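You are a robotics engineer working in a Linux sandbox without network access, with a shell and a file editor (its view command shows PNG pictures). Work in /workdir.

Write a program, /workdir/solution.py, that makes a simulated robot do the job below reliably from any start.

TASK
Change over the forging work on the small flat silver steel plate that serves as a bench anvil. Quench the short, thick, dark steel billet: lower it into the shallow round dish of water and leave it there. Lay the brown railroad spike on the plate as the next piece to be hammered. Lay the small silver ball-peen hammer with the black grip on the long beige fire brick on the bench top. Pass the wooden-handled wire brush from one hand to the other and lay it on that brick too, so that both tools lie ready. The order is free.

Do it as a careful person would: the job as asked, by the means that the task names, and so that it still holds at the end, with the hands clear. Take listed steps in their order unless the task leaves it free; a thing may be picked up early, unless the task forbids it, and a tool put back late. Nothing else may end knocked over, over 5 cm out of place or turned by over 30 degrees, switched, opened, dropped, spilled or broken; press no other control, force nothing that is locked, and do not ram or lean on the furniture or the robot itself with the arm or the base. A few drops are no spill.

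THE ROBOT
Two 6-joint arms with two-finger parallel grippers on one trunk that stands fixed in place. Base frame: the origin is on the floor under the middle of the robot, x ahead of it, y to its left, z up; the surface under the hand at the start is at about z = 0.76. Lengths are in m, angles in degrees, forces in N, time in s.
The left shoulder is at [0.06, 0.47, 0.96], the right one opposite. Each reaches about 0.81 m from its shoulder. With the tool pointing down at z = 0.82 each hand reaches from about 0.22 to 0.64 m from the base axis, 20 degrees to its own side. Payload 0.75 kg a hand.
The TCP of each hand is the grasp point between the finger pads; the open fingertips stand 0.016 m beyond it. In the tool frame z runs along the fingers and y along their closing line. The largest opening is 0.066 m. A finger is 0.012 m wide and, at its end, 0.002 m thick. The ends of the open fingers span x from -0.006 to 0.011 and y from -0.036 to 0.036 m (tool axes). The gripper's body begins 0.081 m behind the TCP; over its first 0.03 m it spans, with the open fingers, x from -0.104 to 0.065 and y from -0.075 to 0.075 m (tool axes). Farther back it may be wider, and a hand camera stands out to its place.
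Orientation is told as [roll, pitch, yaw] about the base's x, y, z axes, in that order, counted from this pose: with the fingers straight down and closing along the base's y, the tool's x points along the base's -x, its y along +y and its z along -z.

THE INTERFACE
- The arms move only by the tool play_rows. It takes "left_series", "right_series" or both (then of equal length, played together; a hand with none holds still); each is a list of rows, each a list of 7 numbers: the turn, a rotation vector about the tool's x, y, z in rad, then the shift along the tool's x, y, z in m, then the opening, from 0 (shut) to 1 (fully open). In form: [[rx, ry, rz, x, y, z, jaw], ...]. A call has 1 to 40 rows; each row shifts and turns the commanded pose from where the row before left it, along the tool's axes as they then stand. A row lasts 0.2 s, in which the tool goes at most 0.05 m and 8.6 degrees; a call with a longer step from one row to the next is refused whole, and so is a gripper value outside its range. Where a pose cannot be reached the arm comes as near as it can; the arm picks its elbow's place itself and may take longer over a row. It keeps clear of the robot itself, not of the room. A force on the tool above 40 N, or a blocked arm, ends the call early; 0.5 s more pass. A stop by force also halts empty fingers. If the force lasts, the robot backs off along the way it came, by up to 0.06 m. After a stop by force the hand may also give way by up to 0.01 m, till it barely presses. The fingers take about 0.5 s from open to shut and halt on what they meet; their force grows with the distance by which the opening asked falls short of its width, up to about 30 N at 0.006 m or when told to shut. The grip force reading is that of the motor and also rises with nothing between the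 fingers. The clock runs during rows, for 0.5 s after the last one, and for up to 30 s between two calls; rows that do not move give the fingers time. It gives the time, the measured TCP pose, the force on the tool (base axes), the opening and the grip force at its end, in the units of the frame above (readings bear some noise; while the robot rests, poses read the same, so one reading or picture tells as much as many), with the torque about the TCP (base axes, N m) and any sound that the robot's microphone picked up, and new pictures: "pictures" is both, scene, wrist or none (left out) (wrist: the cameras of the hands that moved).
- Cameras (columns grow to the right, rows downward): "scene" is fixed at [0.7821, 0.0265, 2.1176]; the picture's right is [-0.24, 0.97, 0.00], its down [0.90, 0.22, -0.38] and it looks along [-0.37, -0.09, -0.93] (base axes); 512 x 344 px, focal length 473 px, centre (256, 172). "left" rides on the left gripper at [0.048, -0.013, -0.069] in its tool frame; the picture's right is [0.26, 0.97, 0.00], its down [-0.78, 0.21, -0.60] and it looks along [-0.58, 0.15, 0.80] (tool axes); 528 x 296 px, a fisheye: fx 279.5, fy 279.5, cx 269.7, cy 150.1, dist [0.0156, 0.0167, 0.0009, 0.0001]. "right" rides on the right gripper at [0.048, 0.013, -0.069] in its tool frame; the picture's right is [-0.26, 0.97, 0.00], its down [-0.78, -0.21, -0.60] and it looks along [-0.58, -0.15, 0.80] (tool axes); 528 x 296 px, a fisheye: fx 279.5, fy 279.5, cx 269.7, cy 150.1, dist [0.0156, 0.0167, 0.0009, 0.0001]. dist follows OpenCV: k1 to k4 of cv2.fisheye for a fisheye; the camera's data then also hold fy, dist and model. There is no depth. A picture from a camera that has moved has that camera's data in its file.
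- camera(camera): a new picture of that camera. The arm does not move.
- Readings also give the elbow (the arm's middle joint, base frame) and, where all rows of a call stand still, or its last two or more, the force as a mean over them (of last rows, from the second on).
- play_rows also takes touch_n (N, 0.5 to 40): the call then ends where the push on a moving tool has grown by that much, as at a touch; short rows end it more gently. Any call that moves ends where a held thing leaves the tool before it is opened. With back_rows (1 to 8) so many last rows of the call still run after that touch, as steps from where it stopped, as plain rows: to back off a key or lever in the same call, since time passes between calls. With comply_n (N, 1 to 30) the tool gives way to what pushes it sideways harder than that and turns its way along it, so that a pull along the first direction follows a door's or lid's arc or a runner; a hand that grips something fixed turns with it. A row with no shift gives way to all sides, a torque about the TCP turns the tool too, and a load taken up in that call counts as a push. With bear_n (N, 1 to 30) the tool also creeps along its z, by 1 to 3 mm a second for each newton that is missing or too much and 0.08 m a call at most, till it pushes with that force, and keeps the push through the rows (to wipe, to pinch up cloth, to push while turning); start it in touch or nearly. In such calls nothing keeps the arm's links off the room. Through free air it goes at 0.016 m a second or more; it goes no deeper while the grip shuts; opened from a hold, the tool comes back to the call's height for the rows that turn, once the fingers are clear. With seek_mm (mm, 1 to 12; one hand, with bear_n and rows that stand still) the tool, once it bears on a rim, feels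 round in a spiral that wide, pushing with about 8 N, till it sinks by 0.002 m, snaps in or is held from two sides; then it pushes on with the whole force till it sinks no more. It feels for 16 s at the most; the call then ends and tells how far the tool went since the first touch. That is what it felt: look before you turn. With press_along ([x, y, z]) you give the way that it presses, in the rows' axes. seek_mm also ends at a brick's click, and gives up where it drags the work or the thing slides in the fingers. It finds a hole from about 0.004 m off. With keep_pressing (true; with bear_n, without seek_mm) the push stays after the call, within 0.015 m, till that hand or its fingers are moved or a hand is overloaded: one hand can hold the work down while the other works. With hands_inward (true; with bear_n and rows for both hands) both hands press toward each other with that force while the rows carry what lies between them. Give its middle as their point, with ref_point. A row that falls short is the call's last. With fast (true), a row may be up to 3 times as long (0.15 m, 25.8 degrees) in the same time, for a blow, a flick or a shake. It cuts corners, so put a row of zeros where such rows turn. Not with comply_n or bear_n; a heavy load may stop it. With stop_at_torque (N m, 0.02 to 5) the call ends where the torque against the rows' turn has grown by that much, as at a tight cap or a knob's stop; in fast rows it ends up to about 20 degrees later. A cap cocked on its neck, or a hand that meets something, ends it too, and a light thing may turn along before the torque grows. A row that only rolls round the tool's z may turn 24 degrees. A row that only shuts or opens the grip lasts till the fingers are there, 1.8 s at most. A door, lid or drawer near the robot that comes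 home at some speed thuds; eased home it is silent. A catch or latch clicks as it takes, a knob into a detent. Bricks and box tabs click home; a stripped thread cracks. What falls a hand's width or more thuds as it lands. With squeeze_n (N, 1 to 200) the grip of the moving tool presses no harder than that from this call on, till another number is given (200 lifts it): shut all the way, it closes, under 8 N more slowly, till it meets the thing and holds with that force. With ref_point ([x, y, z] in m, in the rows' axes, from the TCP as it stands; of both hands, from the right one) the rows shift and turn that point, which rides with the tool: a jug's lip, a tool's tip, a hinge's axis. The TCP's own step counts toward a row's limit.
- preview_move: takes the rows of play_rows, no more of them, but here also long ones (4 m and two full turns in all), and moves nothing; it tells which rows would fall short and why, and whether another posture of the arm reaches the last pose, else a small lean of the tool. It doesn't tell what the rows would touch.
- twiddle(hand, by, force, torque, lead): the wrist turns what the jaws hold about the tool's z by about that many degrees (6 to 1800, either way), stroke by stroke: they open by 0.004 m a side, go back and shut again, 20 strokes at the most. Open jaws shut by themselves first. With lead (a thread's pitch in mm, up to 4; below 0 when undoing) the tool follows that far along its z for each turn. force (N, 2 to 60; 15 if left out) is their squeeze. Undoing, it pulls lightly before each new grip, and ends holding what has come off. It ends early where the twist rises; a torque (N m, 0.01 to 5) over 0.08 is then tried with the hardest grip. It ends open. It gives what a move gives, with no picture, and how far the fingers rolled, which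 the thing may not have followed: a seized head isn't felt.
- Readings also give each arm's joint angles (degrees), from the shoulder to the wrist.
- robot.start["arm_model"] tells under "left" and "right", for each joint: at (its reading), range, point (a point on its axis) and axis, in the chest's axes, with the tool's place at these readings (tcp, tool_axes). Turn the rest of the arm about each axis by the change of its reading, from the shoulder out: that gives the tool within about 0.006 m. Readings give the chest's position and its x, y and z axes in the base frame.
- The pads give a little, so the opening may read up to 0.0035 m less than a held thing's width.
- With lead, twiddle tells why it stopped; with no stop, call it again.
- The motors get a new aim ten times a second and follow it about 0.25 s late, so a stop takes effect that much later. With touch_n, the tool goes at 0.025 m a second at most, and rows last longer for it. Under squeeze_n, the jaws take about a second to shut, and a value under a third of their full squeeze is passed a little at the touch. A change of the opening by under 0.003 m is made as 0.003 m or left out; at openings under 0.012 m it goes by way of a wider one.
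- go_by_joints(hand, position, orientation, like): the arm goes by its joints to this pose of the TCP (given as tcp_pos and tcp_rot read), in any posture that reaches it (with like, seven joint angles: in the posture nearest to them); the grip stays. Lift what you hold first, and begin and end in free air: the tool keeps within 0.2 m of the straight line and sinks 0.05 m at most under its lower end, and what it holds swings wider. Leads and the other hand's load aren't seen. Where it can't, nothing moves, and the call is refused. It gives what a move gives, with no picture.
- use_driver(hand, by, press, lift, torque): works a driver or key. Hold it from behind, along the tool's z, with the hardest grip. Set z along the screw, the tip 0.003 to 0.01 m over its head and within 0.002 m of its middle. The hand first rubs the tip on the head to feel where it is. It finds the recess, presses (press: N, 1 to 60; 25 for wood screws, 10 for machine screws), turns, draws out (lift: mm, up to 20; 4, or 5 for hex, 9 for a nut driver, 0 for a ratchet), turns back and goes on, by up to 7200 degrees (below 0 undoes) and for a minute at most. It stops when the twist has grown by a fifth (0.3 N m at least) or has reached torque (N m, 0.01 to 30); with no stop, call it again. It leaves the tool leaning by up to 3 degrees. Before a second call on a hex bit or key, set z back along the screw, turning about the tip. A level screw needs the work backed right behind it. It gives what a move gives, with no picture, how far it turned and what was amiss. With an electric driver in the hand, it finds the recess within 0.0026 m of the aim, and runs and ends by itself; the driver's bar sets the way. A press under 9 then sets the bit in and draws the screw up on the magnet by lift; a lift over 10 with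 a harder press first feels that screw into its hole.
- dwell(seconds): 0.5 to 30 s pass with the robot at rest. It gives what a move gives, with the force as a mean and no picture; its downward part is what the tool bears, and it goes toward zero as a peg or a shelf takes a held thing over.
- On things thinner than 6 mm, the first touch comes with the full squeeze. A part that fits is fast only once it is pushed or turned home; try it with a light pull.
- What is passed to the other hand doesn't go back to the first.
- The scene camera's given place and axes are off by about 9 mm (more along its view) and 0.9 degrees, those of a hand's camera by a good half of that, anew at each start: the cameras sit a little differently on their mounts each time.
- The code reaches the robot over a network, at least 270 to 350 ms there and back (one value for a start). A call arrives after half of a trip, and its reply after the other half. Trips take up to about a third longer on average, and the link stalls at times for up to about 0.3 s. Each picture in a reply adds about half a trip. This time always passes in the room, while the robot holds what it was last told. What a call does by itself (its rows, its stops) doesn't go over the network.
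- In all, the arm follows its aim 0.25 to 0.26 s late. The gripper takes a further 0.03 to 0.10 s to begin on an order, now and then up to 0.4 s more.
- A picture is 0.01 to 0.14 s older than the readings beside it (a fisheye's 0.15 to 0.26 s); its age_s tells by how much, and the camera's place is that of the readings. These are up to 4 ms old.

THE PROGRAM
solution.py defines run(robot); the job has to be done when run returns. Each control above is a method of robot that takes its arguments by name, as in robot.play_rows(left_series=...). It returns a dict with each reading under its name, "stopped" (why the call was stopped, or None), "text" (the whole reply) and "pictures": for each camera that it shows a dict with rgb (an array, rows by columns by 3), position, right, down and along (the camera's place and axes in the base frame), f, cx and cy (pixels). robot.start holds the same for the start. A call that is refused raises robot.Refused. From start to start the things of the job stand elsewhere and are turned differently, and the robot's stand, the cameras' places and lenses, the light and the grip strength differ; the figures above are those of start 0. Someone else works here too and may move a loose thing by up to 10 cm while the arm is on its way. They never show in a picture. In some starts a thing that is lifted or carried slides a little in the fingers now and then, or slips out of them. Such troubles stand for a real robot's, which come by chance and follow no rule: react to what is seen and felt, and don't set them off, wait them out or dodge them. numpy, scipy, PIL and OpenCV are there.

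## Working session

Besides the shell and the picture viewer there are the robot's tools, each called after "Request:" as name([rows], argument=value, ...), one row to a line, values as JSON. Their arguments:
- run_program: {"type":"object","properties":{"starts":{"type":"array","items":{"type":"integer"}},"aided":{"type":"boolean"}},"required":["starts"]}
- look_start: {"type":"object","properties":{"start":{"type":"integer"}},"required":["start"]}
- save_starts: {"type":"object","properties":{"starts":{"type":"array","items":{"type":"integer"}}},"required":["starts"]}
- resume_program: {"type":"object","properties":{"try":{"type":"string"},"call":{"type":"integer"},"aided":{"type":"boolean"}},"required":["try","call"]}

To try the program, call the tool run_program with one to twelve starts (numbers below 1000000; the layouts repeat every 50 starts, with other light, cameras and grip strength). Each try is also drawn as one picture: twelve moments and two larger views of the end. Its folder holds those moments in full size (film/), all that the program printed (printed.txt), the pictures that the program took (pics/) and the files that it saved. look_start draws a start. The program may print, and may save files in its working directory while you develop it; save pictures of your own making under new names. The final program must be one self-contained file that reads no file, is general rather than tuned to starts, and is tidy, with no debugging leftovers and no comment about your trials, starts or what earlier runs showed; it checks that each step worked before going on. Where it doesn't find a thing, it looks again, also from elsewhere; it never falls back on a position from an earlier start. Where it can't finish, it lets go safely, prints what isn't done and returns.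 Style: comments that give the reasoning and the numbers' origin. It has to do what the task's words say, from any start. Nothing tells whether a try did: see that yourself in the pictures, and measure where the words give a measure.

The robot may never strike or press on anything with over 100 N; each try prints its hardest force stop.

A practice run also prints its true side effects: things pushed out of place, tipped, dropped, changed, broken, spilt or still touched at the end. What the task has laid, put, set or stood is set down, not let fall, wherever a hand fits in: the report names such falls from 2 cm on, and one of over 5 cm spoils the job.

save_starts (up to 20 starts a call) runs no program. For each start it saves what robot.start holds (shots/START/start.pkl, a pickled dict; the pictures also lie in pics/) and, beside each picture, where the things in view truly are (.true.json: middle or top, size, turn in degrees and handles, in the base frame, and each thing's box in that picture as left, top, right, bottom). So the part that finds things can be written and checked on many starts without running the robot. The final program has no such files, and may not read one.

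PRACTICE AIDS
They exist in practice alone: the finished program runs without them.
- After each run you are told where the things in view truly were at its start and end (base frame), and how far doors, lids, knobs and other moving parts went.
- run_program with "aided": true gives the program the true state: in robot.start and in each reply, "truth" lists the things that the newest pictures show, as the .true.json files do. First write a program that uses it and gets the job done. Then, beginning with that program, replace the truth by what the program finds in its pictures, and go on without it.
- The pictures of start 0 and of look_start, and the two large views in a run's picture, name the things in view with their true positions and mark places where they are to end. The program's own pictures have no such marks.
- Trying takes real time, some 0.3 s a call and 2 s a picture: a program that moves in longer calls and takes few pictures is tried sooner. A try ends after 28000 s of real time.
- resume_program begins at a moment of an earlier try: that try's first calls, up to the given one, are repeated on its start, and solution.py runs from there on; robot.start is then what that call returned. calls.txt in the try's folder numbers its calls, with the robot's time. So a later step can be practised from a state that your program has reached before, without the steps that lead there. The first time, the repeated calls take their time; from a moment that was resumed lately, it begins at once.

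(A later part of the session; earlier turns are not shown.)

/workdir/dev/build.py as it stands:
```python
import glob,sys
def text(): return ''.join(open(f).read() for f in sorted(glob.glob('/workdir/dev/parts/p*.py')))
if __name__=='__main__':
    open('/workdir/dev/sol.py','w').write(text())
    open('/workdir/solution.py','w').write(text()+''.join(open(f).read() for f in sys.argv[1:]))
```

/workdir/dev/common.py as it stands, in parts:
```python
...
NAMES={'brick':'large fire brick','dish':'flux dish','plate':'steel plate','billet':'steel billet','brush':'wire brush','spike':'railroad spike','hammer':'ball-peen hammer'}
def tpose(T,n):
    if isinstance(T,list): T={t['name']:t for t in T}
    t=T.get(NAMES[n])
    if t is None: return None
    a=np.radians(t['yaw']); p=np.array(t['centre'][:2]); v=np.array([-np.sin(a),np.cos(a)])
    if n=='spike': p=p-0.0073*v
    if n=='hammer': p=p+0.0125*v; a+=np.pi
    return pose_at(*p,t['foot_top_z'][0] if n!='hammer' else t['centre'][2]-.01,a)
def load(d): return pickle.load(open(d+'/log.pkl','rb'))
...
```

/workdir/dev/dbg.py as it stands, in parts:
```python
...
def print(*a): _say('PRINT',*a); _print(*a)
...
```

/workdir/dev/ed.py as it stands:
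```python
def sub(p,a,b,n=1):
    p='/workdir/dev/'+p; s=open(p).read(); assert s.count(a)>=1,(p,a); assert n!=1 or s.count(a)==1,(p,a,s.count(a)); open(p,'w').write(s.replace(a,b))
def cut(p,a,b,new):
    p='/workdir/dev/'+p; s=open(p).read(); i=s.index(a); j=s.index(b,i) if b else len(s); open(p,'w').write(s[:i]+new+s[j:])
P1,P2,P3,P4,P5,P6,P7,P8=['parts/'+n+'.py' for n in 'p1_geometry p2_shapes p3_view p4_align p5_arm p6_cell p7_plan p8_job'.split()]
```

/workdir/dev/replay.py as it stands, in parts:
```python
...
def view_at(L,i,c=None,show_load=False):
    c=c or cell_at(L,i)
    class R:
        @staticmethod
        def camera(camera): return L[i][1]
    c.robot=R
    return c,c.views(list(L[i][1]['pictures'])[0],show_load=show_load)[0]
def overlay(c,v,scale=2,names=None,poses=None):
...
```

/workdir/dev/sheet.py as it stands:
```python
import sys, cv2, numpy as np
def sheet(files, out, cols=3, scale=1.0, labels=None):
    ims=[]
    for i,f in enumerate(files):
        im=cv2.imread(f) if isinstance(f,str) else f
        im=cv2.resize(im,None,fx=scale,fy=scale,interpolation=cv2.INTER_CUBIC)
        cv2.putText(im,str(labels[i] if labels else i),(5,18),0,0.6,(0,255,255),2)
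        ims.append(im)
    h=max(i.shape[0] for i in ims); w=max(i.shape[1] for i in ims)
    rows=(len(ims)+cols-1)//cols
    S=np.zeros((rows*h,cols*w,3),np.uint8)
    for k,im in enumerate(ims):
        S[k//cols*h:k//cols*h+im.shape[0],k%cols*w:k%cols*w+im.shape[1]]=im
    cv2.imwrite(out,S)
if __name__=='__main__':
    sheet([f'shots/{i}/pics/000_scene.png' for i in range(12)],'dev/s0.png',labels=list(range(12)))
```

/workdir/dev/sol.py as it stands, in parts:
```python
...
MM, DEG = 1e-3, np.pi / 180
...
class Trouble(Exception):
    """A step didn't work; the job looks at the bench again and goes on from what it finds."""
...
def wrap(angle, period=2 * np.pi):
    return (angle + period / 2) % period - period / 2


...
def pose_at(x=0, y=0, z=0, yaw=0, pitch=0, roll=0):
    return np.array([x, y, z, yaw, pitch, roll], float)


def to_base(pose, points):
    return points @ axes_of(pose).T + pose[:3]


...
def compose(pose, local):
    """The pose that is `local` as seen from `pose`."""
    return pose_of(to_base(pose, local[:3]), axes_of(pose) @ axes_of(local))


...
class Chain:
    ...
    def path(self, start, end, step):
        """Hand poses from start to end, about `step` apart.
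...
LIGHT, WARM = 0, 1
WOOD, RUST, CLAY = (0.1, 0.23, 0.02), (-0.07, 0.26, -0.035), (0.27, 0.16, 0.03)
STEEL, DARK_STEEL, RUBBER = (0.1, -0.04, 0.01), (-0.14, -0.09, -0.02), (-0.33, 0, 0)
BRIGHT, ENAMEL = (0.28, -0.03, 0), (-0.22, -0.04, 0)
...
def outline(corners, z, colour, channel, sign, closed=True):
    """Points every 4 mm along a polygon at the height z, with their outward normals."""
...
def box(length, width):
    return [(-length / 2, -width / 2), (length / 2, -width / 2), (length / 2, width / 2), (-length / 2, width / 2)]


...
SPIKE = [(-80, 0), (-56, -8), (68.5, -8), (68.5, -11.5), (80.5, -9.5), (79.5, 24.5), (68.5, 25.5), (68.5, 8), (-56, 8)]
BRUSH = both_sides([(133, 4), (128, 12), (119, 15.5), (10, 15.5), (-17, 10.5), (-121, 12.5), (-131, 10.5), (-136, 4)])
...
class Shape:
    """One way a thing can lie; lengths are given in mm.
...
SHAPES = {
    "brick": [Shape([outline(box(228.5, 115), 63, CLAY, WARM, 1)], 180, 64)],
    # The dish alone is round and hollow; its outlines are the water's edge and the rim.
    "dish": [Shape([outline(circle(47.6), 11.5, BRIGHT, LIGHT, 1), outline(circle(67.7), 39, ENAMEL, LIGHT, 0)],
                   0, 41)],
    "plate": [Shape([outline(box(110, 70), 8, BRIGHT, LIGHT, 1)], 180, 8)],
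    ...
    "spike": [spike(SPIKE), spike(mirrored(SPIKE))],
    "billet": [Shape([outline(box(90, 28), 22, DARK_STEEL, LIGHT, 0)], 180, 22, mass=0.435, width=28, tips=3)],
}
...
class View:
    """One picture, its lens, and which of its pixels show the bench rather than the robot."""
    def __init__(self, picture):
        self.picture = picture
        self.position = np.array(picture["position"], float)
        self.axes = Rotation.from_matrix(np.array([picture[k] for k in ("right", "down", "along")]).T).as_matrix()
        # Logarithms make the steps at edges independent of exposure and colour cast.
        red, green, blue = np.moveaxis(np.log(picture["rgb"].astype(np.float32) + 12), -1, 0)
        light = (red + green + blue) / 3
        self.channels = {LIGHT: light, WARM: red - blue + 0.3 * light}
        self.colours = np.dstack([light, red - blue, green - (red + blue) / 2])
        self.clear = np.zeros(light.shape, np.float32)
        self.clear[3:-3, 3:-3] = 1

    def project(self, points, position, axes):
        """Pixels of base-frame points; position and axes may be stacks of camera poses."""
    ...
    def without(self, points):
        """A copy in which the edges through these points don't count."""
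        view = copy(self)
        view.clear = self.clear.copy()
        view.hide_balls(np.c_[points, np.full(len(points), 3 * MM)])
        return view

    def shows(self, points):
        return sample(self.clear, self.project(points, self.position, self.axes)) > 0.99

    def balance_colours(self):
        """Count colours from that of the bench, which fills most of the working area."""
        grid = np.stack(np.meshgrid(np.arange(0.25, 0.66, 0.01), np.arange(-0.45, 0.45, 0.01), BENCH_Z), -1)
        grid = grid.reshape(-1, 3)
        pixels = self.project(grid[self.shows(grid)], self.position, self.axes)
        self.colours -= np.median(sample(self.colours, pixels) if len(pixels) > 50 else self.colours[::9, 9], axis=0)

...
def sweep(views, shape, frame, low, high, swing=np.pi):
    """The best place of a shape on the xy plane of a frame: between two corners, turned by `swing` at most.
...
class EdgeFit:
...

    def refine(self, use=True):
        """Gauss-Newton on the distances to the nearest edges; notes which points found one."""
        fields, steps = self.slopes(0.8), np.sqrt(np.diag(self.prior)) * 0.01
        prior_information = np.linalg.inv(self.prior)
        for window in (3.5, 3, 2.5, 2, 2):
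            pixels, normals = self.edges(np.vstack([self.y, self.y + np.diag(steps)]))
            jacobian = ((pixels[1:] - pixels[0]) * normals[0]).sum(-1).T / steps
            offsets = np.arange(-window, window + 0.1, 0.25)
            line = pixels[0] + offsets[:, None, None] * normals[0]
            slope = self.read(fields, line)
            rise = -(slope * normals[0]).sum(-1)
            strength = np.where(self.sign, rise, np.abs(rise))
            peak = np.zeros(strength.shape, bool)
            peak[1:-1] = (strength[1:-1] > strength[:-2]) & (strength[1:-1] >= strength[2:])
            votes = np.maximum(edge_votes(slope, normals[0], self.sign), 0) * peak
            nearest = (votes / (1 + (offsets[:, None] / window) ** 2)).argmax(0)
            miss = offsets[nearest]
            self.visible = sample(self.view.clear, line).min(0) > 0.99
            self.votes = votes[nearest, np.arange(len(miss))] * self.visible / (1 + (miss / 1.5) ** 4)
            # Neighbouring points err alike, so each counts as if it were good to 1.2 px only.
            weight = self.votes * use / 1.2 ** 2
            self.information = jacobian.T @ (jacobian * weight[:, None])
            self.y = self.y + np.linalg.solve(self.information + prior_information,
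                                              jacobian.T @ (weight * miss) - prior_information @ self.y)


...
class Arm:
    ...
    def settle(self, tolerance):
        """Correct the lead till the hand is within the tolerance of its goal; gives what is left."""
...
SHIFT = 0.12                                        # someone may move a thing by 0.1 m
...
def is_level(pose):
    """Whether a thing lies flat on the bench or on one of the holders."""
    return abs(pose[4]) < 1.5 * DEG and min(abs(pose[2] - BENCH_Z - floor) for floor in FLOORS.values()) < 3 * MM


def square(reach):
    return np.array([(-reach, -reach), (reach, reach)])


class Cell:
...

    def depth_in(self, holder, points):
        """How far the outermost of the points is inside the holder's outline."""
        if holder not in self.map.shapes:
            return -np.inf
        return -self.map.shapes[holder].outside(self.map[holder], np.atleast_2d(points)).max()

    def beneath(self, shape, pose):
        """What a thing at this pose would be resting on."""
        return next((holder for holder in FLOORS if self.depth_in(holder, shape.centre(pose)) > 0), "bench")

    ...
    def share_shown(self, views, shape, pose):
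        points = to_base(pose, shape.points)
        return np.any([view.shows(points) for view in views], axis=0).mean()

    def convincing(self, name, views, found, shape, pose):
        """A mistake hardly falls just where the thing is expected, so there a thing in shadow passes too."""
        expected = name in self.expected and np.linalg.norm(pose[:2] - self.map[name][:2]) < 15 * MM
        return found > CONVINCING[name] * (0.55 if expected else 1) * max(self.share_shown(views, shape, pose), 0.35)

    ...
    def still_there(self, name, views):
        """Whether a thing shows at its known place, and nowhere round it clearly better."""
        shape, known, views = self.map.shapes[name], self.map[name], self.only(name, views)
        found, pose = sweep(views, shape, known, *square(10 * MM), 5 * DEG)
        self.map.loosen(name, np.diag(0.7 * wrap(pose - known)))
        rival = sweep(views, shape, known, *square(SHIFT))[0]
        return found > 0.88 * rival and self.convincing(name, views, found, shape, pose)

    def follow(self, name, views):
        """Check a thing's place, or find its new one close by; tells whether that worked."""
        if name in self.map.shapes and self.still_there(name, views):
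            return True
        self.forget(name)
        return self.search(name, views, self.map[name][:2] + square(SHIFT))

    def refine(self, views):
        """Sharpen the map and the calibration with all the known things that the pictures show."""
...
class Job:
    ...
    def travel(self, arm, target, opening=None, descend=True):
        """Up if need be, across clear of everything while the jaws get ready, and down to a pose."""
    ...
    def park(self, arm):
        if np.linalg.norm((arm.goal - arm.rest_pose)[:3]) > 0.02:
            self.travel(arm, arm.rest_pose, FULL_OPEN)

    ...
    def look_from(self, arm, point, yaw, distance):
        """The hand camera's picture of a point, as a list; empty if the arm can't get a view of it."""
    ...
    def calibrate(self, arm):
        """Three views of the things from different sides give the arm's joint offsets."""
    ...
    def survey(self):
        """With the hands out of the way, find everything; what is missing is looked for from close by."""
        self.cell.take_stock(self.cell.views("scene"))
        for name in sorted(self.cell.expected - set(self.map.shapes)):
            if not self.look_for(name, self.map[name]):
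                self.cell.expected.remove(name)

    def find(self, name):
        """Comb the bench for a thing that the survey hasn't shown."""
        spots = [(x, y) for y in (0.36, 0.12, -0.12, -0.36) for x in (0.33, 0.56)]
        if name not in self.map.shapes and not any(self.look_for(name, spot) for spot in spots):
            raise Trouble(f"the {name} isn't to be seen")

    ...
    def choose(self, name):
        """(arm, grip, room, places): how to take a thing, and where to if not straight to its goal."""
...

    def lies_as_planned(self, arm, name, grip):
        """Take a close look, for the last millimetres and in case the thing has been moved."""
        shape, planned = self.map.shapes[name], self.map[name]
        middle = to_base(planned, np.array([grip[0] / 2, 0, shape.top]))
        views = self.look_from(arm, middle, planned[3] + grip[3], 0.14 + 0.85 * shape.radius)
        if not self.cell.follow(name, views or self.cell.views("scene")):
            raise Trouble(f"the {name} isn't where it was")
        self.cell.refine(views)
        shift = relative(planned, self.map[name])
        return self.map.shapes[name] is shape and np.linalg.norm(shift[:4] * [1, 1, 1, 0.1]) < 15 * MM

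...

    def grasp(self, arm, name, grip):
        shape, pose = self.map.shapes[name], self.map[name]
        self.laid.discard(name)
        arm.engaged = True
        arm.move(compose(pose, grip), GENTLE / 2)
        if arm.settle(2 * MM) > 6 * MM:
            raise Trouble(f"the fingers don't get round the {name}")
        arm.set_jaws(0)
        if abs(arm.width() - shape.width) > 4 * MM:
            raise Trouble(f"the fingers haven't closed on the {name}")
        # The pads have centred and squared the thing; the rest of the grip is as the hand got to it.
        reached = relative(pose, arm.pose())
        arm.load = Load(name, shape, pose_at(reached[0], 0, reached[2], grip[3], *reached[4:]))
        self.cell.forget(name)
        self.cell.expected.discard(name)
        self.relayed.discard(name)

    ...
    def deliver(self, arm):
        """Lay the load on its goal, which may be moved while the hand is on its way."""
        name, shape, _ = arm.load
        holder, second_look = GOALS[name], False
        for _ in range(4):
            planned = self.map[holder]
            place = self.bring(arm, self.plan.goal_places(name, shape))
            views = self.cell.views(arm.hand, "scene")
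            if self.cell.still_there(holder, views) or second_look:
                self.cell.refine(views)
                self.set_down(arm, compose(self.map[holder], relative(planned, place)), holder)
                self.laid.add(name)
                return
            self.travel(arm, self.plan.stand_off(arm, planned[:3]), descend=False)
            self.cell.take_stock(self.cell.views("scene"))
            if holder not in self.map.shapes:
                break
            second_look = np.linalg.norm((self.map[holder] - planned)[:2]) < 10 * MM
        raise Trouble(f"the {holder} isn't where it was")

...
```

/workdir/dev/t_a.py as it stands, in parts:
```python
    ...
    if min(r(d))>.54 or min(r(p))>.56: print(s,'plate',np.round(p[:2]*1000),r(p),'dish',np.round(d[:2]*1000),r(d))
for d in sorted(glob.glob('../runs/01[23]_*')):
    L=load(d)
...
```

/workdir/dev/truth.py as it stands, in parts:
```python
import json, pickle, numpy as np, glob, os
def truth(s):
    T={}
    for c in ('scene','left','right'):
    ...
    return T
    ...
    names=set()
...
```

```bash
cd /workdir/dev && cat > mkset.py <<'E'
"""Collect (view, name, pose, kind) samples from logged runs."""
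from replay import *
import os
out=[]
for d in sorted(sum([glob.glob('../runs/'+a+'_*') for a in sys.argv[2:]],[])):
    L=load(d)
    for i,(m,r) in enumerate(L):
        if m!='camera' or 'state' not in r or not r.get('truth'): continue
        if len(r['state'][1])<5 or i<12: continue
        c,v=view_at(L,i); T={t['name']:t for t in r['truth']}
        for n in ('billet','brush','spike','hammer','plate'):
            if n not in c.map.shapes or NAMES[n] not in T: continue
            P=c.map[n]; t=tpose(T,n)
            if np.linalg.norm((P-t)[:2])>.015 or not is_level(P): continue
            sh=c.map.shapes[n]; share=c.share_shown([v],sh,P)
            if share<.55: continue
            dist=np.linalg.norm(v.position-P[:3])
            if v.name!='scene' and dist>.36: continue
            on=c.beneath(sh,P) if n!='plate' else 'bench'
            others=[(k,SHAPES[k].index(s),c.map[k]) for k,s in c.map.shapes.items() if k!=n]
            out.append(dict(run=os.path.basename(d),i=i,name=n,k=SHAPES[n].index(sh),pose=P,on=on,cam='scene' if v.name=='scene' else 'near' if dist<.15 else 'hand',pic=v.picture,pos=v.position,axes=v.axes,clear=v.clear>.5,others=others))
pickle.dump(out,open(sys.argv[1],'wb'))
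from collections import Counter
print(sorted(Counter((o['name'],o['on'],o['cam']) for o in out).items()))
E
time python3 mkset.py /tmp/set.pkl 012 013
```

```text
[(('billet', 'bench', 'hand'), 18), (('billet', 'bench', 'near'), 12), (('billet', 'bench', 'scene'), 16), (('billet', 'dish', 'hand'), 3), (('billet', 'dish', 'scene'), 44), (('billet', 'plate', 'hand'), 109), (('billet', 'plate', 'near'), 32), (('billet', 'plate', 'scene'), 118), (('brush', 'bench', 'hand'), 55), (('brush', 'bench', 'near'), 16), (('brush', 'bench', 'scene'), 53), (('brush', 'brick', 'hand'), 5), (('brush', 'brick', 'scene'), 138), (('hammer', 'bench', 'hand'), 13), (('hammer', 'bench', 'scene'), 1), (('hammer', 'brick', 'hand'), 5), (('hammer', 'brick', 'scene'), 205), (('plate', 'bench', 'hand'), 154), (('plate', 'bench', 'near'), 5), (('plate', 'bench', 'scene'), 206), (('spike', 'bench', 'hand'), 137), (('spike', 'bench', 'near'), 30), (('spike', 'bench', 'scene'), 167), (('spike', 'plate', 'scene'), 22)]
real	1m46.777s
user	1m42.168s
sys	0m4.603s
```

```bash
cd /workdir/dev && cat > t_cue.py <<'E'
from common import *
import sol
from collections import defaultdict
S=pickle.load(open('/tmp/set.pkl','rb'))
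def mk(o):
    v=View(o['pic']); v.position,v.axes,v.clear=o['pos'],o['axes'],o['clear'].astype(np.float32); v.balance_colours()
    r,g,b=np.moveaxis(np.log(o['pic']['rgb'].astype(np.float32)+12),-1,0); L=(r+g+b)/3
    v.channels.update({2:-L,3:-(2*(r-b)+L),4:2*(r-b)+.7*L,5:3*(r-g)+.3*L,6:-(3*(r-b)+.5*L),7:(r-b)+L})
    for k,j,P in o['others']: v=v.without(to_base(P,SHAPES[k][j].points))
    return v
def score(o,v,sh):
    P=o['pose']; share=v.shows(to_base(P,sh.points)).mean()
    f,p=sweep([v],sh,P,*square(8*MM),5*DEG)
    # rival: with the true edges hidden (as if the thing were elsewhere), and with them shown
    g,q=sweep([v.without(to_base(p,sh.points))],sh,P,*square(SHIFT))
    h,q2=sweep([v],sh,P,*square(SHIFT)); far=np.linalg.norm((q2-p)[:2])>.012 or abs(wrap(q2[3]-p[3],sh.period))>.2
    return f/max(share,.35),f,g,h if far else 0
def run(name,variants,limit=30):
    groups=defaultdict(list)
    for o in S:
        if o['name']==name: groups[o['on'],o['cam']].append(o)
    for key,os_ in sorted(groups.items()):
        seen=set(); pick=[]
        for rep in range(3):
            seen=set()
            for o in os_:
                if o['run'] not in seen and not any(o is p for p in pick): seen.add(o['run']); pick.append(o)
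        pick=pick[:limit]; vs=[mk(o) for o in pick]; print(key,len(pick))
        for lab,sh in variants.items():
            R=np.array([score(o,v,sh) for o,v in zip(pick,vs)])
            print(f'   {lab:10s} true min {R[:,0].min():.2f} p10 {np.percentile(R[:,0],10):.2f} med {np.median(R[:,0]):.2f} | rival med {np.median(R[:,2]):.2f} max {R[:,2].max():.2f} | ratio min {(R[:,1]/R[:,2]).min():.2f} p10 {np.percentile(R[:,1]/R[:,2],10):.2f} | beaten {(R[:,3]*.88>R[:,1]).sum()}',flush=True)
if __name__=='__main__':
    if sys.argv[1]=='billet':
        B=lambda *a: Shape([outline(box(90,28),22,DARK_STEEL,c,s) for c,s in a],180,22)
        run('billet',{'L0':B((0,0)),'-L1':B((2,1)),'cool1':B((3,1)),'cooler1':B((6,1)),'L0+cool':B((0,0),(6,1))},20)
    else:
        B=lambda *a,z=33: Shape([outline(BRUSH,z,WOOD,c,s) for c,s in a],360,40)
        run('brush',{'W1':B((1,1)),'L1':B((0,1)),'W+L':B((7,1)),'2W+.7L':B((4,1)),'red':B((5,1)),'W0':B((7,0))},20)
E
python3 t_cue.py billet > /tmp/a.txt 2>&1 & sleep 2; cd /workdir/dev; timeout 560 python3 t_cue.py brush > /tmp/b.txt 2>&1; cat /tmp/a.txt /tmp/b.txt
```

```text
('bench', 'hand') 12
   L0         true min 0.17 p10 0.19 med 0.35 | rival med 0.28 max 0.37 | ratio min 0.84 p10 0.93 | beaten 1
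   -L1        true min 0.16 p10 0.17 med 0.19 | rival med 0.18 max 0.35 | ratio min 0.74 p10 0.77 | beaten 4
   cool1      true min 0.31 p10 0.31 med 0.35 | rival med 0.20 max 0.38 | ratio min 0.88 p10 1.06 | beaten 0
   cooler1    true min 0.34 p10 0.36 med 0.39 | rival med 0.20 max 0.34 | ratio min 1.11 p10 1.22 | beaten 0
   L0+cool    true min 0.27 p10 0.28 med 0.32 | rival med 0.16 max 0.32 | ratio min 0.99 p10 1.19 | beaten 0
('bench', 'near') 9
   L0         true min 0.27 p10 0.27 med 0.40 | rival med 0.15 max 0.21 | ratio min 1.01 p10 1.05 | beaten 0
   -L1        true min 0.21 p10 0.25 med 0.32 | rival med 0.11 max 0.24 | ratio min 1.04 p10 1.08 | beaten 0
   cool1      true min 0.32 p10 0.37 med 0.41 | rival med 0.12 max 0.26 | ratio min 1.22 p10 1.23 | beaten 0
   cooler1    true min 0.33 p10 0.39 med 0.41 | rival med 0.15 max 0.25 | ratio min 1.23 p10 1.25 | beaten 0
   L0+cool    true min 0.28 p10 0.33 med 0.37 | rival med 0.10 max 0.23 | ratio min 1.16 p10 1.16 | beaten 0
('bench', 'scene') 10
   L0         true min 0.37 p10 0.38 med 0.43 | rival med 0.21 max 0.27 | ratio min 1.62 p10 1.65 | beaten 0
   -L1        true min 0.11 p10 0.17 med 0.21 | rival med 0.16 max 0.21 | ratio min 0.69 p10 1.10 | beaten 2
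   cool1      true min 0.14 p10 0.26 med 0.31 | rival med 0.20 max 0.24 | ratio min 0.80 p10 1.28 | beaten 1
   cooler1    true min 0.14 p10 0.33 med 0.40 | rival med 0.18 max 0.22 | ratio min 0.91 p10 1.74 | beaten 0
   L0+cool    true min 0.14 p10 0.25 med 0.28 | rival med 0.15 max 0.19 | ratio min 1.22 p10 1.60 | beaten 0
('dish', 'hand') 3
   L0         true min -0.00 p10 0.01 med 0.05 | rival med 0.12 max 0.18 | ratio min -0.00 p10 0.03 | beaten 2
   -L1        true min 0.01 p10 0.02 med 0.04 | rival med 0.11 max 0.13 | ratio min 0.03 p10 0.06 | beaten 2
   cool1      true min 0.01 p10 0.03 med 0.08 | rival med 0.13 max 0.14 | ratio min 0.04 p10 0.09 | beaten 2
   cooler1    true min 0.02 p10 0.04 med 0.11 | rival med 0.11 max 0.14 | ratio min 0.07 p10 0.14 | beaten 2
   L0+cool    true min 0.00 p10 0.01 med 0.06 | rival med 0.10 max 0.15 | ratio min 0.00 p10 0.06 | beaten 2
('dish', 'scene') 20
   L0         true min 0.36 p10 0.43 med 0.65 | rival med 0.20 max 0.23 | ratio min 1.40 p10 1.53 | beaten 0
   -L1        true min 0.21 p10 0.25 med 0.40 | rival med 0.17 max 0.23 | ratio min 0.63 p10 0.91 | beaten 4
   cool1      true min 0.25 p10 0.27 med 0.53 | rival med 0.19 max 0.23 | ratio min 0.61 p10 1.12 | beaten 3
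   cooler1    true min 0.24 p10 0.33 med 0.44 | rival med 0.17 max 0.21 | ratio min 0.85 p10 1.11 | beaten 3
   L0+cool    true min 0.28 p10 0.35 med 0.50 | rival med 0.17 max 0.22 | ratio min 1.19 p10 1.35 | beaten 0
('plate', 'hand') 20
   L0         true min 0.04 p10 0.23 med 0.57 | rival med 0.24 max 0.31 | ratio min 0.15 p10 0.82 | beaten 3
   -L1        true min 0.05 p10 0.07 med 0.21 | rival med 0.23 max 0.28 | ratio min 0.20 p10 0.26 | beaten 16
   cool1      true min 0.10 p10 0.16 med 0.28 | rival med 0.26 max 0.32 | ratio min 0.45 p10 0.54 | beaten 14
   cooler1    true min 0.09 p10 0.15 med 0.32 | rival med 0.24 max 0.33 | ratio min 0.41 p10 0.57 | beaten 7
   L0+cool    true min 0.06 p10 0.20 med 0.39 | rival med 0.19 max 0.30 | ratio min 0.26 p10 0.76 | beaten 5
('plate', 'near') 20
   L0         true min 0.20 p10 0.25 med 0.30 | rival med 0.14 max 0.27 | ratio min 0.51 p10 0.98 | beaten 2
   -L1        true min 0.10 p10 0.20 med 0.30 | rival med 0.12 max 0.27 | ratio min 0.69 p10 1.16 | beaten 1
   cool1      true min 0.23 p10 0.29 med 0.36 | rival med 0.14 max 0.29 | ratio min 1.04 p10 1.22 | beaten 0
   cooler1    true min 0.23 p10 0.29 med 0.34 | rival med 0.14 max 0.30 | ratio min 0.91 p10 1.18 | beaten 1
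   L0+cool    true min 0.21 p10 0.25 med 0.31 | rival med 0.11 max 0.22 | ratio min 0.96 p10 1.29 | beaten 0
('plate', 'scene') 20
   L0         true min 0.51 p10 0.58 med 0.69 | rival med 0.18 max 0.27 | ratio min 2.15 p10 2.76 | beaten 0
   -L1        true min 0.26 p10 0.35 med 0.62 | rival med 0.16 max 0.27 | ratio min 1.02 p10 1.25 | beaten 1
   cool1      true min 0.40 p10 0.49 med 0.75 | rival med 0.17 max 0.28 | ratio min 1.43 p10 1.69 | beaten 0
   cooler1    true min 0.39 p10 0.49 med 0.69 | rival med 0.13 max 0.22 | ratio min 1.77 p10 1.95 | beaten 0
   L0+cool    true min 0.45 p10 0.52 med 0.62 | rival med 0.13 max 0.25 | ratio min 1.56 p10 2.08 | beaten 0
('bench', 'hand') 20
   W1         true min 0.35 p10 0.47 med 0.58 | rival med 0.09 max 0.19 | ratio min 2.25 p10 2.60 | beaten 0
   L1         true min 0.25 p10 0.32 med 0.44 | rival med 0.07 max 0.10 | ratio min 3.30 p10 3.74 | beaten 0
   W+L        true min 0.39 p10 0.49 med 0.63 | rival med 0.06 max 0.11 | ratio min 4.03 p10 5.02 | beaten 0
   2W+.7L     true min 0.47 p10 0.58 med 0.68 | rival med 0.14 max 0.27 | ratio min 1.93 p10 2.21 | beaten 0
   red        true min 0.30 p10 0.48 med 0.60 | rival med 0.10 max 0.21 | ratio min 2.02 p10 2.48 | beaten 0
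   W0         true min 0.38 p10 0.50 med 0.62 | rival med 0.06 max 0.11 | ratio min 3.91 p10 5.00 | beaten 0
('bench', 'near') 16
   W1         true min 0.44 p10 0.46 med 0.49 | rival med 0.08 max 0.12 | ratio min 2.36 p10 2.46 | beaten 0
   L1         true min 0.35 p10 0.35 med 0.44 | rival med 0.05 max 0.14 | ratio min 1.43 p10 2.10 | beaten 5
   W+L        true min 0.45 p10 0.50 med 0.55 | rival med 0.06 max 0.15 | ratio min 1.98 p10 2.55 | beaten 0
   2W+.7L     true min 0.54 p10 0.54 med 0.58 | rival med 0.10 max 0.14 | ratio min 2.35 p10 2.38 | beaten 0
   red        true min 0.47 p10 0.48 med 0.53 | rival med 0.09 max 0.13 | ratio min 2.45 p10 2.54 | beaten 0
   W0         true min 0.50 p10 0.50 med 0.53 | rival med 0.06 max 0.13 | ratio min 2.26 p10 2.79 | beaten 0
('bench', 'scene') 20
   W1         true min 0.48 p10 0.51 med 0.59 | rival med 0.05 max 0.15 | ratio min 3.19 p10 6.37 | beaten 0
   L1         true min 0.53 p10 0.60 med 0.66 | rival med 0.08 max 0.12 | ratio min 5.58 p10 5.80 | beaten 0
   W+L        true min 0.60 p10 0.65 med 0.73 | rival med 0.06 max 0.10 | ratio min 6.78 p10 7.81 | beaten 0
   2W+.7L     true min 0.63 p10 0.68 med 0.74 | rival med 0.14 max 0.26 | ratio min 2.48 p10 3.53 | beaten 0
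   red        true min 0.48 p10 0.52 med 0.61 | rival med 0.05 max 0.21 | ratio min 2.26 p10 5.57 | beaten 0
   W0         true min 0.59 p10 0.64 med 0.72 | rival med 0.07 max 0.13 | ratio min 4.77 p10 7.44 | beaten 0
('brick', 'hand') 3
   W1         true min 0.10 p10 0.13 med 0.24 | rival med 0.19 max 0.21 | ratio min 0.45 p10 0.58 | beaten 2
   L1         true min 0.09 p10 0.15 med 0.38 | rival med 0.21 max 0.23 | ratio min 0.62 p10 0.65 | beaten 2
   W+L        true min 0.13 p10 0.18 med 0.37 | rival med 0.21 max 0.25 | ratio min 0.55 p10 0.70 | beaten 2
   2W+.7L     true min 0.15 p10 0.18 med 0.32 | rival med 0.21 max 0.27 | ratio min 0.45 p10 0.55 | beaten 2
   red        true min 0.09 p10 0.12 med 0.23 | rival med 0.18 max 0.24 | ratio min 0.36 p10 0.46 | beaten 2
   W0         true min 0.10 p10 0.15 med 0.34 | rival med 0.20 max 0.24 | ratio min 0.54 p10 0.58 | beaten 2
('brick', 'scene') 20
   W1         true min 0.19 p10 0.19 med 0.42 | rival med 0.15 max 0.25 | ratio min 1.54 p10 1.62 | beaten 0
   L1         true min 0.25 p10 0.34 med 0.53 | rival med 0.23 max 0.32 | ratio min 1.28 p10 1.52 | beaten 0
   W+L        true min 0.31 p10 0.36 med 0.61 | rival med 0.24 max 0.34 | ratio min 1.49 p10 1.69 | beaten 0
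   2W+.7L     true min 0.30 p10 0.32 med 0.59 | rival med 0.23 max 0.34 | ratio min 1.58 p10 1.65 | beaten 0
   red        true min 0.22 p10 0.25 med 0.45 | rival med 0.15 max 0.25 | ratio min 1.54 p10 1.65 | beaten 0
   W0         true min 0.28 p10 0.34 med 0.59 | rival med 0.24 max 0.33 | ratio min 1.44 p10 1.65 | beaten 0
```

```bash
cd /workdir/dev && cat > t_cue2.py <<'E'
import t_cue
from t_cue import *
t_cue.S=[o for o in S if o['cam']=='scene' or np.linalg.norm(o['pos']-o['pose'][:3])<.27]
mk0=t_cue.mk
def mk(o):
    v=mk0(o); r,g,b=np.moveaxis(np.log(o['pic']['rgb'].astype(np.float32)+12),-1,0); L=(r+g+b)/3
    v.channels.update({8:L+2*(r-b),9:L+3*(r-b),10:1.5*L,11:1.5*(L+(r-b))}); return v
t_cue.mk=mk
if sys.argv[1]=='billet':
    B=lambda *a: Shape([outline(box(90,28),22,DARK_STEEL,c,s) for c,s in a],180,22)
    run('billet',{'L0':B((0,0)),'k1':B((7,0)),'k2':B((8,0)),'k3':B((9,0)),'1.5k1':B((11,0))},24)
else:
    B=lambda *a: Shape([outline(box(110,70),8,BRIGHT,c,s) for c,s in a],180,8)
    run('plate',{'L1':B((0,1))},24)
    B=lambda *a: Shape([outline(SPIKE,15,RUST,c,s) for c,s in a],360,16)
    t_cue.S=[o for o in t_cue.S if o['k']==0]
    run('spike',{'W1':B((1,1)),'2W':B((4,1)),'red':B((5,1))},20)
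E
python3 t_cue2.py billet > /tmp/a.txt 2>&1 & sleep 2; cd /workdir/dev; timeout 560 python3 t_cue2.py x > /tmp/b.txt 2>&1; wait; cat /tmp/a.txt /tmp/b.txt
```

```text
('bench', 'hand') 12
   L0         true min 0.17 p10 0.19 med 0.35 | rival med 0.28 max 0.37 | ratio min 0.84 p10 0.93 | beaten 1
   k1         true min 0.24 p10 0.25 med 0.39 | rival med 0.29 max 0.38 | ratio min 1.13 p10 1.16 | beaten 0
   k2         true min 0.30 p10 0.30 med 0.37 | rival med 0.30 max 0.40 | ratio min 1.17 p10 1.18 | beaten 0
   k3         true min 0.32 p10 0.33 med 0.37 | rival med 0.30 max 0.40 | ratio min 1.13 p10 1.18 | beaten 0
   1.5k1      true min 0.26 p10 0.27 med 0.42 | rival med 0.30 max 0.40 | ratio min 1.21 p10 1.24 | beaten 0
('bench', 'near') 9
   L0         true min 0.27 p10 0.27 med 0.40 | rival med 0.15 max 0.21 | ratio min 1.01 p10 1.05 | beaten 0
   k1         true min 0.30 p10 0.31 med 0.45 | rival med 0.15 max 0.22 | ratio min 1.22 p10 1.24 | beaten 0
   k2         true min 0.34 p10 0.34 med 0.47 | rival med 0.16 max 0.22 | ratio min 1.32 p10 1.33 | beaten 0
   k3         true min 0.36 p10 0.36 med 0.47 | rival med 0.16 max 0.23 | ratio min 1.35 p10 1.37 | beaten 0
   1.5k1      true min 0.33 p10 0.34 med 0.47 | rival med 0.16 max 0.23 | ratio min 1.24 p10 1.25 | beaten 0
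('bench', 'scene') 10
   L0         true min 0.37 p10 0.38 med 0.43 | rival med 0.21 max 0.27 | ratio min 1.62 p10 1.65 | beaten 0
   k1         true min 0.39 p10 0.41 med 0.47 | rival med 0.21 max 0.27 | ratio min 1.55 p10 1.60 | beaten 0
   k2         true min 0.40 p10 0.42 med 0.56 | rival med 0.22 max 0.27 | ratio min 1.48 p10 1.65 | beaten 0
   k3         true min 0.38 p10 0.46 med 0.61 | rival med 0.23 max 0.27 | ratio min 1.43 p10 1.84 | beaten 0
   1.5k1      true min 0.43 p10 0.53 med 0.57 | rival med 0.25 max 0.28 | ratio min 1.54 p10 1.94 | beaten 0
('dish', 'scene') 24
   L0         true min 0.36 p10 0.44 med 0.68 | rival med 0.20 max 0.23 | ratio min 1.40 p10 1.56 | beaten 0
   k1         true min 0.36 p10 0.48 med 0.68 | rival med 0.20 max 0.23 | ratio min 1.57 p10 1.63 | beaten 0
   k2         true min 0.34 p10 0.49 med 0.69 | rival med 0.20 max 0.24 | ratio min 1.51 p10 1.59 | beaten 0
   k3         true min 0.33 p10 0.51 med 0.69 | rival med 0.20 max 0.25 | ratio min 1.41 p10 1.55 | beaten 1
   1.5k1      true min 0.43 p10 0.58 med 0.78 | rival med 0.22 max 0.25 | ratio min 1.71 p10 1.77 | beaten 0
('plate', 'hand') 24
   L0         true min 0.30 p10 0.30 med 0.38 | rival med 0.17 max 0.27 | ratio min 1.52 p10 1.61 | beaten 0
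   k1         true min 0.31 p10 0.32 med 0.41 | rival med 0.18 max 0.26 | ratio min 1.49 p10 1.68 | beaten 0
   k2         true min 0.30 p10 0.31 med 0.42 | rival med 0.18 max 0.27 | ratio min 1.42 p10 1.63 | beaten 0
   k3         true min 0.29 p10 0.31 med 0.43 | rival med 0.19 max 0.28 | ratio min 1.38 p10 1.58 | beaten 0
   1.5k1      true min 0.32 p10 0.34 med 0.44 | rival med 0.19 max 0.27 | ratio min 1.38 p10 1.69 | beaten 0
('plate', 'near') 24
   L0         true min 0.14 p10 0.20 med 0.29 | rival med 0.14 max 0.27 | ratio min 0.43 p10 0.77 | beaten 4
   k1         true min 0.09 p10 0.24 med 0.33 | rival med 0.15 max 0.28 | ratio min 0.39 p10 0.70 | beaten 4
   k2         true min 0.07 p10 0.26 med 0.35 | rival med 0.16 max 0.29 | ratio min 0.25 p10 0.98 | beaten 3
   k3         true min 0.09 p10 0.27 med 0.36 | rival med 0.16 max 0.29 | ratio min 0.30 p10 1.01 | beaten 3
   1.5k1      true min 0.10 p10 0.26 med 0.36 | rival med 0.16 max 0.31 | ratio min 0.42 p10 0.70 | beaten 4
('plate', 'scene') 24
   L0         true min 0.51 p10 0.54 med 0.68 | rival med 0.18 max 0.27 | ratio min 2.15 p10 2.28 | beaten 0
   k1         true min 0.54 p10 0.59 med 0.72 | rival med 0.18 max 0.26 | ratio min 2.12 p10 2.33 | beaten 0
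   k2         true min 0.56 p10 0.64 med 0.75 | rival med 0.18 max 0.27 | ratio min 2.30 p10 2.52 | beaten 0
   k3         true min 0.57 p10 0.68 med 0.78 | rival med 0.18 max 0.28 | ratio min 2.28 p10 2.69 | beaten 0
   1.5k1      true min 0.60 p10 0.68 med 0.79 | rival med 0.20 max 0.28 | ratio min 2.28 p10 2.41 | beaten 0
('bench', 'hand') 24
   L1         true min 0.44 p10 0.51 med 0.56 | rival med 0.17 max 0.24 | ratio min 1.86 p10 2.19 | beaten 0
('bench', 'near') 5
   L1         true min 0.33 p10 0.34 med 0.37 | rival med 0.13 max 0.18 | ratio min 0.96 p10 1.05 | beaten 1
('bench', 'scene') 24
   L1         true min 0.69 p10 0.71 med 0.76 | rival med 0.15 max 0.23 | ratio min 3.14 p10 3.21 | beaten 0
('bench', 'hand') 20
   W1         true min 0.39 p10 0.43 med 0.50 | rival med 0.03 max 0.14 | ratio min 3.27 p10 4.31 | beaten 0
   2W         true min 0.46 p10 0.48 med 0.64 | rival med 0.05 max 0.16 | ratio min 3.31 p10 4.31 | beaten 0
   red        true min 0.43 p10 0.49 med 0.59 | rival med 0.04 max 0.16 | ratio min 3.12 p10 4.20 | beaten 0
('bench', 'near') 20
   W1         true min 0.22 p10 0.28 med 0.35 | rival med 0.03 max 0.08 | ratio min 4.00 p10 5.56 | beaten 0
   2W         true min 0.25 p10 0.31 med 0.36 | rival med 0.05 max 0.10 | ratio min 3.99 p10 4.24 | beaten 0
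   red        true min 0.27 p10 0.32 med 0.44 | rival med 0.03 max 0.07 | ratio min 5.03 p10 6.02 | beaten 0
('bench', 'scene') 20
   W1         true min 0.39 p10 0.43 med 0.47 | rival med 0.02 max 0.05 | ratio min 10.71 p10 16.38 | beaten 0
   2W         true min 0.61 p10 0.65 med 0.70 | rival med 0.04 max 0.10 | ratio min 7.24 p10 11.00 | beaten 0
   red        true min 0.58 p10 0.61 med 0.66 | rival med 0.04 max 0.11 | ratio min 6.52 p10 10.81 | beaten 0
('plate', 'scene') 20
   W1         true min 0.31 p10 0.32 med 0.36 | rival med 0.02 max 0.03 | ratio min 10.09 p10 13.25 | beaten 0
   2W         true min 0.47 p10 0.52 med 0.57 | rival med 0.03 max 0.06 | ratio min 7.68 p10 12.55 | beaten 0
   red        true min 0.51 p10 0.56 med 0.62 | rival med 0.03 max 0.07 | ratio min 6.67 p10 11.72 | beaten 0
```

```bash
cd /workdir/dev && cat > t_a.py <<'E'
from replay import *
ims=[];lab=[]
for d,i in (('60',146),('70',125)):
    L=load('../runs/013_start'+d)
    c,v=view_at(L,i); ims.append(overlay(c,v,1.5,['plate'])); lab.append(d)
    c,v=view_at(L,i+1); p=v.project(c.map['plate'][None,:3],v.position,v.axes)[0].astype(int)*5
    ims.append(overlay(c,v,5,['plate'])[p[1]-222:p[1]+222,p[0]-396:p[0]+396]); lab.append(d)
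sheet(ims,'a.png',cols=2,scale=1,labels=lab)
E
python3 t_a.py
```

```text
(no output)
```

View /workdir/dev/a.png

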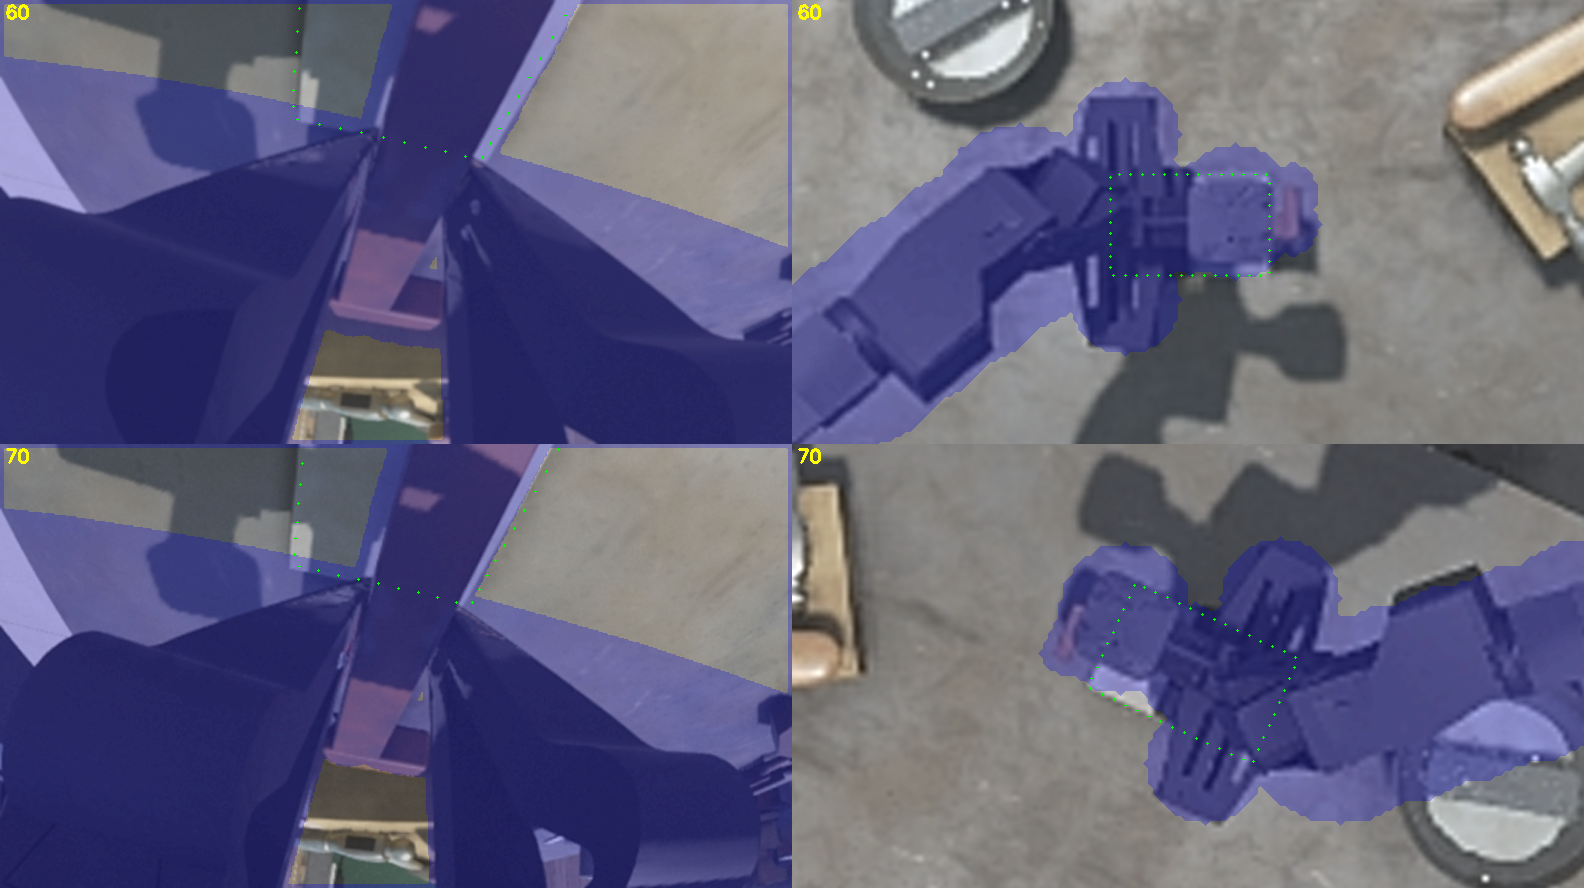

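```bash
cd /workdir/dev && cat > edit5.py <<'E'
from ed import *
sub(P3,"WARM: red - blue + 0.3 * light}","WARM: light + 1.7 * (red - blue)}")
sub(P2,"outline(box(90, 28), 22, DARK_STEEL, LIGHT, 0)","outline(box(90, 28), 22, DARK_STEEL, WARM, 0)")
sub(P6,"rival = sweep(views, shape, known, *square(SHIFT))[0]","rival = sweep(views, shape, known, *square(SHIFT), 20 * DEG)[0]")
cut(P6,"    def follow(","    def refine(","")
cut(P8,"    def lies_as_planned(","    def grasp(",'''    def approach(self, arm, name, grip, room, excused):
        """Bring the open fingers to just above a thing; gives the look that didn't show it in place, if any."""
        shape, pose = self.map.shapes[name], self.map[name]
        middle = to_base(pose, np.array([grip[0] / 2, 0, shape.top]))
        views = self.look_from(arm, middle, pose[3] + grip[3], 0.14 + 0.85 * shape.radius)
        if views and not self.cell.still_there(name, views) and "whole" not in excused:
            return "whole"
        self.cell.refine(views)
        # Line up with the fingertips 5 mm over the thing; going on down, the arm's lag stays the same.
        above = compose(self.map[name], grip) + pose_at(z=shape.top - shape.tips + 5 * MM)
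        self.travel(arm, above, shape.width + 2 * room)
        arm.settle(2 * MM)
        if "last" not in excused and not self.cell.still_there(name, self.cell.views(arm.hand)):
            return "last"
        return None

    def pick(self, name):
        """Take a thing; gives the arm that holds it and the places that it was taken for.

        If it doesn't show where it is expected, it is sought anew. If it hasn't moved after all, that
        look was spoilt by the hand's shadow or by glare, and doesn't count the next time.
        """
        excused = set()
        for _ in range(5):
            arm, grip, room, places = self.choose(name)
            self.calibrate(arm)
            planned = self.map[name]
            amiss = self.approach(arm, name, grip, room, excused)
            if not amiss:
                self.grasp(arm, name, grip)
                return arm, places
            self.park(arm)
            self.survey()
            self.find(name)
            excused = excused | {amiss} if self.cell.has_stayed(name, planned) else set()
        raise Trouble(f"the {name} doesn't lie still")

''')
sub(P8,'''            second_look = np.linalg.norm((self.map[holder] - planned)[:2]) < 10 * MM''','''            second_look = self.cell.has_stayed(holder, planned)''')
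sub(P6,'''    def depth_in(''','''    def has_stayed(self, name, pose):
        return np.linalg.norm((self.map[name] - pose)[:2]) < 10 * MM

    def depth_in(''')
sub(P6,'''expected = name in self.expected and np.linalg.norm(pose[:2] - self.map[name][:2]) < 15 * MM''','''expected = name in self.expected and np.linalg.norm((pose - self.map[name])[:2]) < 15 * MM''')
E
python3 edit5.py; cat > t_cue3.py <<'E'
import t_cue
from t_cue import *
t_cue.S=[o for o in S if o['k']==0 and (o['cam']=='scene' or np.linalg.norm(o['pos']-o['pose'][:3])<.27)]
for n in sys.argv[1:]: print(n); run(n,{'now':SHAPES[n][0]},24)
E
python3 t_cue3.py billet spike > /tmp/a.txt 2>&1 & sleep 2; cd /workdir/dev; python3 t_cue3.py brush hammer > /tmp/b.txt 2>&1; wait; cat /tmp/a.txt /tmp/b.txt; ls; 
```

```text
billet
('bench', 'hand') 12
   now        true min 0.28 p10 0.28 med 0.38 | rival med 0.30 max 0.39 | ratio min 1.14 p10 1.21 | beaten 0
('bench', 'near') 9
   now        true min 0.33 p10 0.34 med 0.46 | rival med 0.16 max 0.22 | ratio min 1.30 p10 1.30 | beaten 0
('bench', 'scene') 10
   now        true min 0.40 p10 0.40 med 0.54 | rival med 0.22 max 0.27 | ratio min 1.49 p10 1.59 | beaten 0
('dish', 'scene') 24
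   now        true min 0.35 p10 0.49 med 0.69 | rival med 0.19 max 0.24 | ratio min 1.56 p10 1.60 | beaten 0
('plate', 'hand') 24
   now        true min 0.30 p10 0.31 med 0.42 | rival med 0.18 max 0.27 | ratio min 1.44 p10 1.65 | beaten 0
('plate', 'near') 24
   now        true min 0.08 p10 0.25 med 0.35 | rival med 0.15 max 0.29 | ratio min 0.28 p10 0.97 | beaten 3
('plate', 'scene') 24
   now        true min 0.56 p10 0.62 med 0.75 | rival med 0.18 max 0.26 | ratio min 2.16 p10 2.43 | beaten 0
spike
('bench', 'hand') 24
   now        true min 0.41 p10 0.46 med 0.64 | rival med 0.05 max 0.14 | ratio min 3.87 p10 5.07 | beaten 0
('bench', 'near') 24
   now        true min 0.24 p10 0.27 med 0.33 | rival med 0.04 max 0.10 | ratio min 3.84 p10 4.01 | beaten 0
('bench', 'scene') 24
   now        true min 0.58 p10 0.62 med 0.69 | rival med 0.04 max 0.07 | ratio min 8.39 p10 10.06 | beaten 0
('plate', 'scene') 22
   now        true min 0.37 p10 0.38 med 0.45 | rival med 0.03 max 0.12 | ratio min 5.03 p10 8.05 | beaten 0
brush
('bench', 'hand') 11
   now        true min 0.31 p10 0.31 med 0.60 | rival med 0.20 max 0.34 | ratio min 0.76 p10 0.81 | beaten 2
('bench', 'near') 16
   now        true min 0.51 p10 0.54 med 0.58 | rival med 0.10 max 0.15 | ratio min 2.16 p10 2.36 | beaten 0
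('bench', 'scene') 24
   now        true min 0.64 p10 0.68 med 0.75 | rival med 0.12 max 0.21 | ratio min 3.55 p10 4.01 | beaten 0
('brick', 'hand') 3
   now        true min 0.15 p10 0.15 med 0.17 | rival med 0.11 max 0.21 | ratio min 1.08 p10 1.16 | beaten 2
('brick', 'scene') 24
   now        true min 0.32 p10 0.40 med 0.61 | rival med 0.25 max 0.35 | ratio min 1.19 p10 1.63 | beaten 0
hammer
('bench', 'hand') 12
   now        true min 0.29 p10 0.48 med 0.58 | rival med 0.14 max 0.23 | ratio min 1.36 p10 1.93 | beaten 0
('bench', 'scene') 1
   now        true min 0.49 p10 0.49 med 0.49 | rival med 0.21 max 0.21 | ratio min 2.36 p10 2.36 | beaten 0
('brick', 'hand') 1
   now        true min 0.57 p10 0.57 med 0.57 | rival med 0.14 max 0.14 | ratio min 2.13 p10 2.13 | beaten 0
('brick', 'scene') 24
   now        true min 0.24 p10 0.27 med 0.33 | rival med 0.18 max 0.21 | ratio min 1.01 p10 1.40 | beaten 0
a.png
arm1.py
base0.py
build.py
common.py
dbg.py
e1.py
e2.py
e3.py
e4.py
ed.py
edit1.py
edit2.py
edit3.py
edit4.py
edit5.py
efit.py
errmodel.py
exp_rig.py
fing.py
fing2.py
fitbox.py
geo.py
kin.py
lib0.py
mkexp.py
mkset.py
old
ortho.py
parts
replay.py
s0.png
sheet.py
show.py
sol.py
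t_a.py
t_clear.py
t_col.py
t_cue.py
t_cue2.py
t_cue3.py
t_dest.py
t_fric.py
t_kp.py
t_kp2.py
t_land.py
t_load.py
t_map.py
t_mem.py
t_moved.py
t_plan.py
t_plan2.py
t_sat.py
t_shape.py
t_slide.py
t_slip.py
t_stop.py
t_sweep.py
truth.py
```

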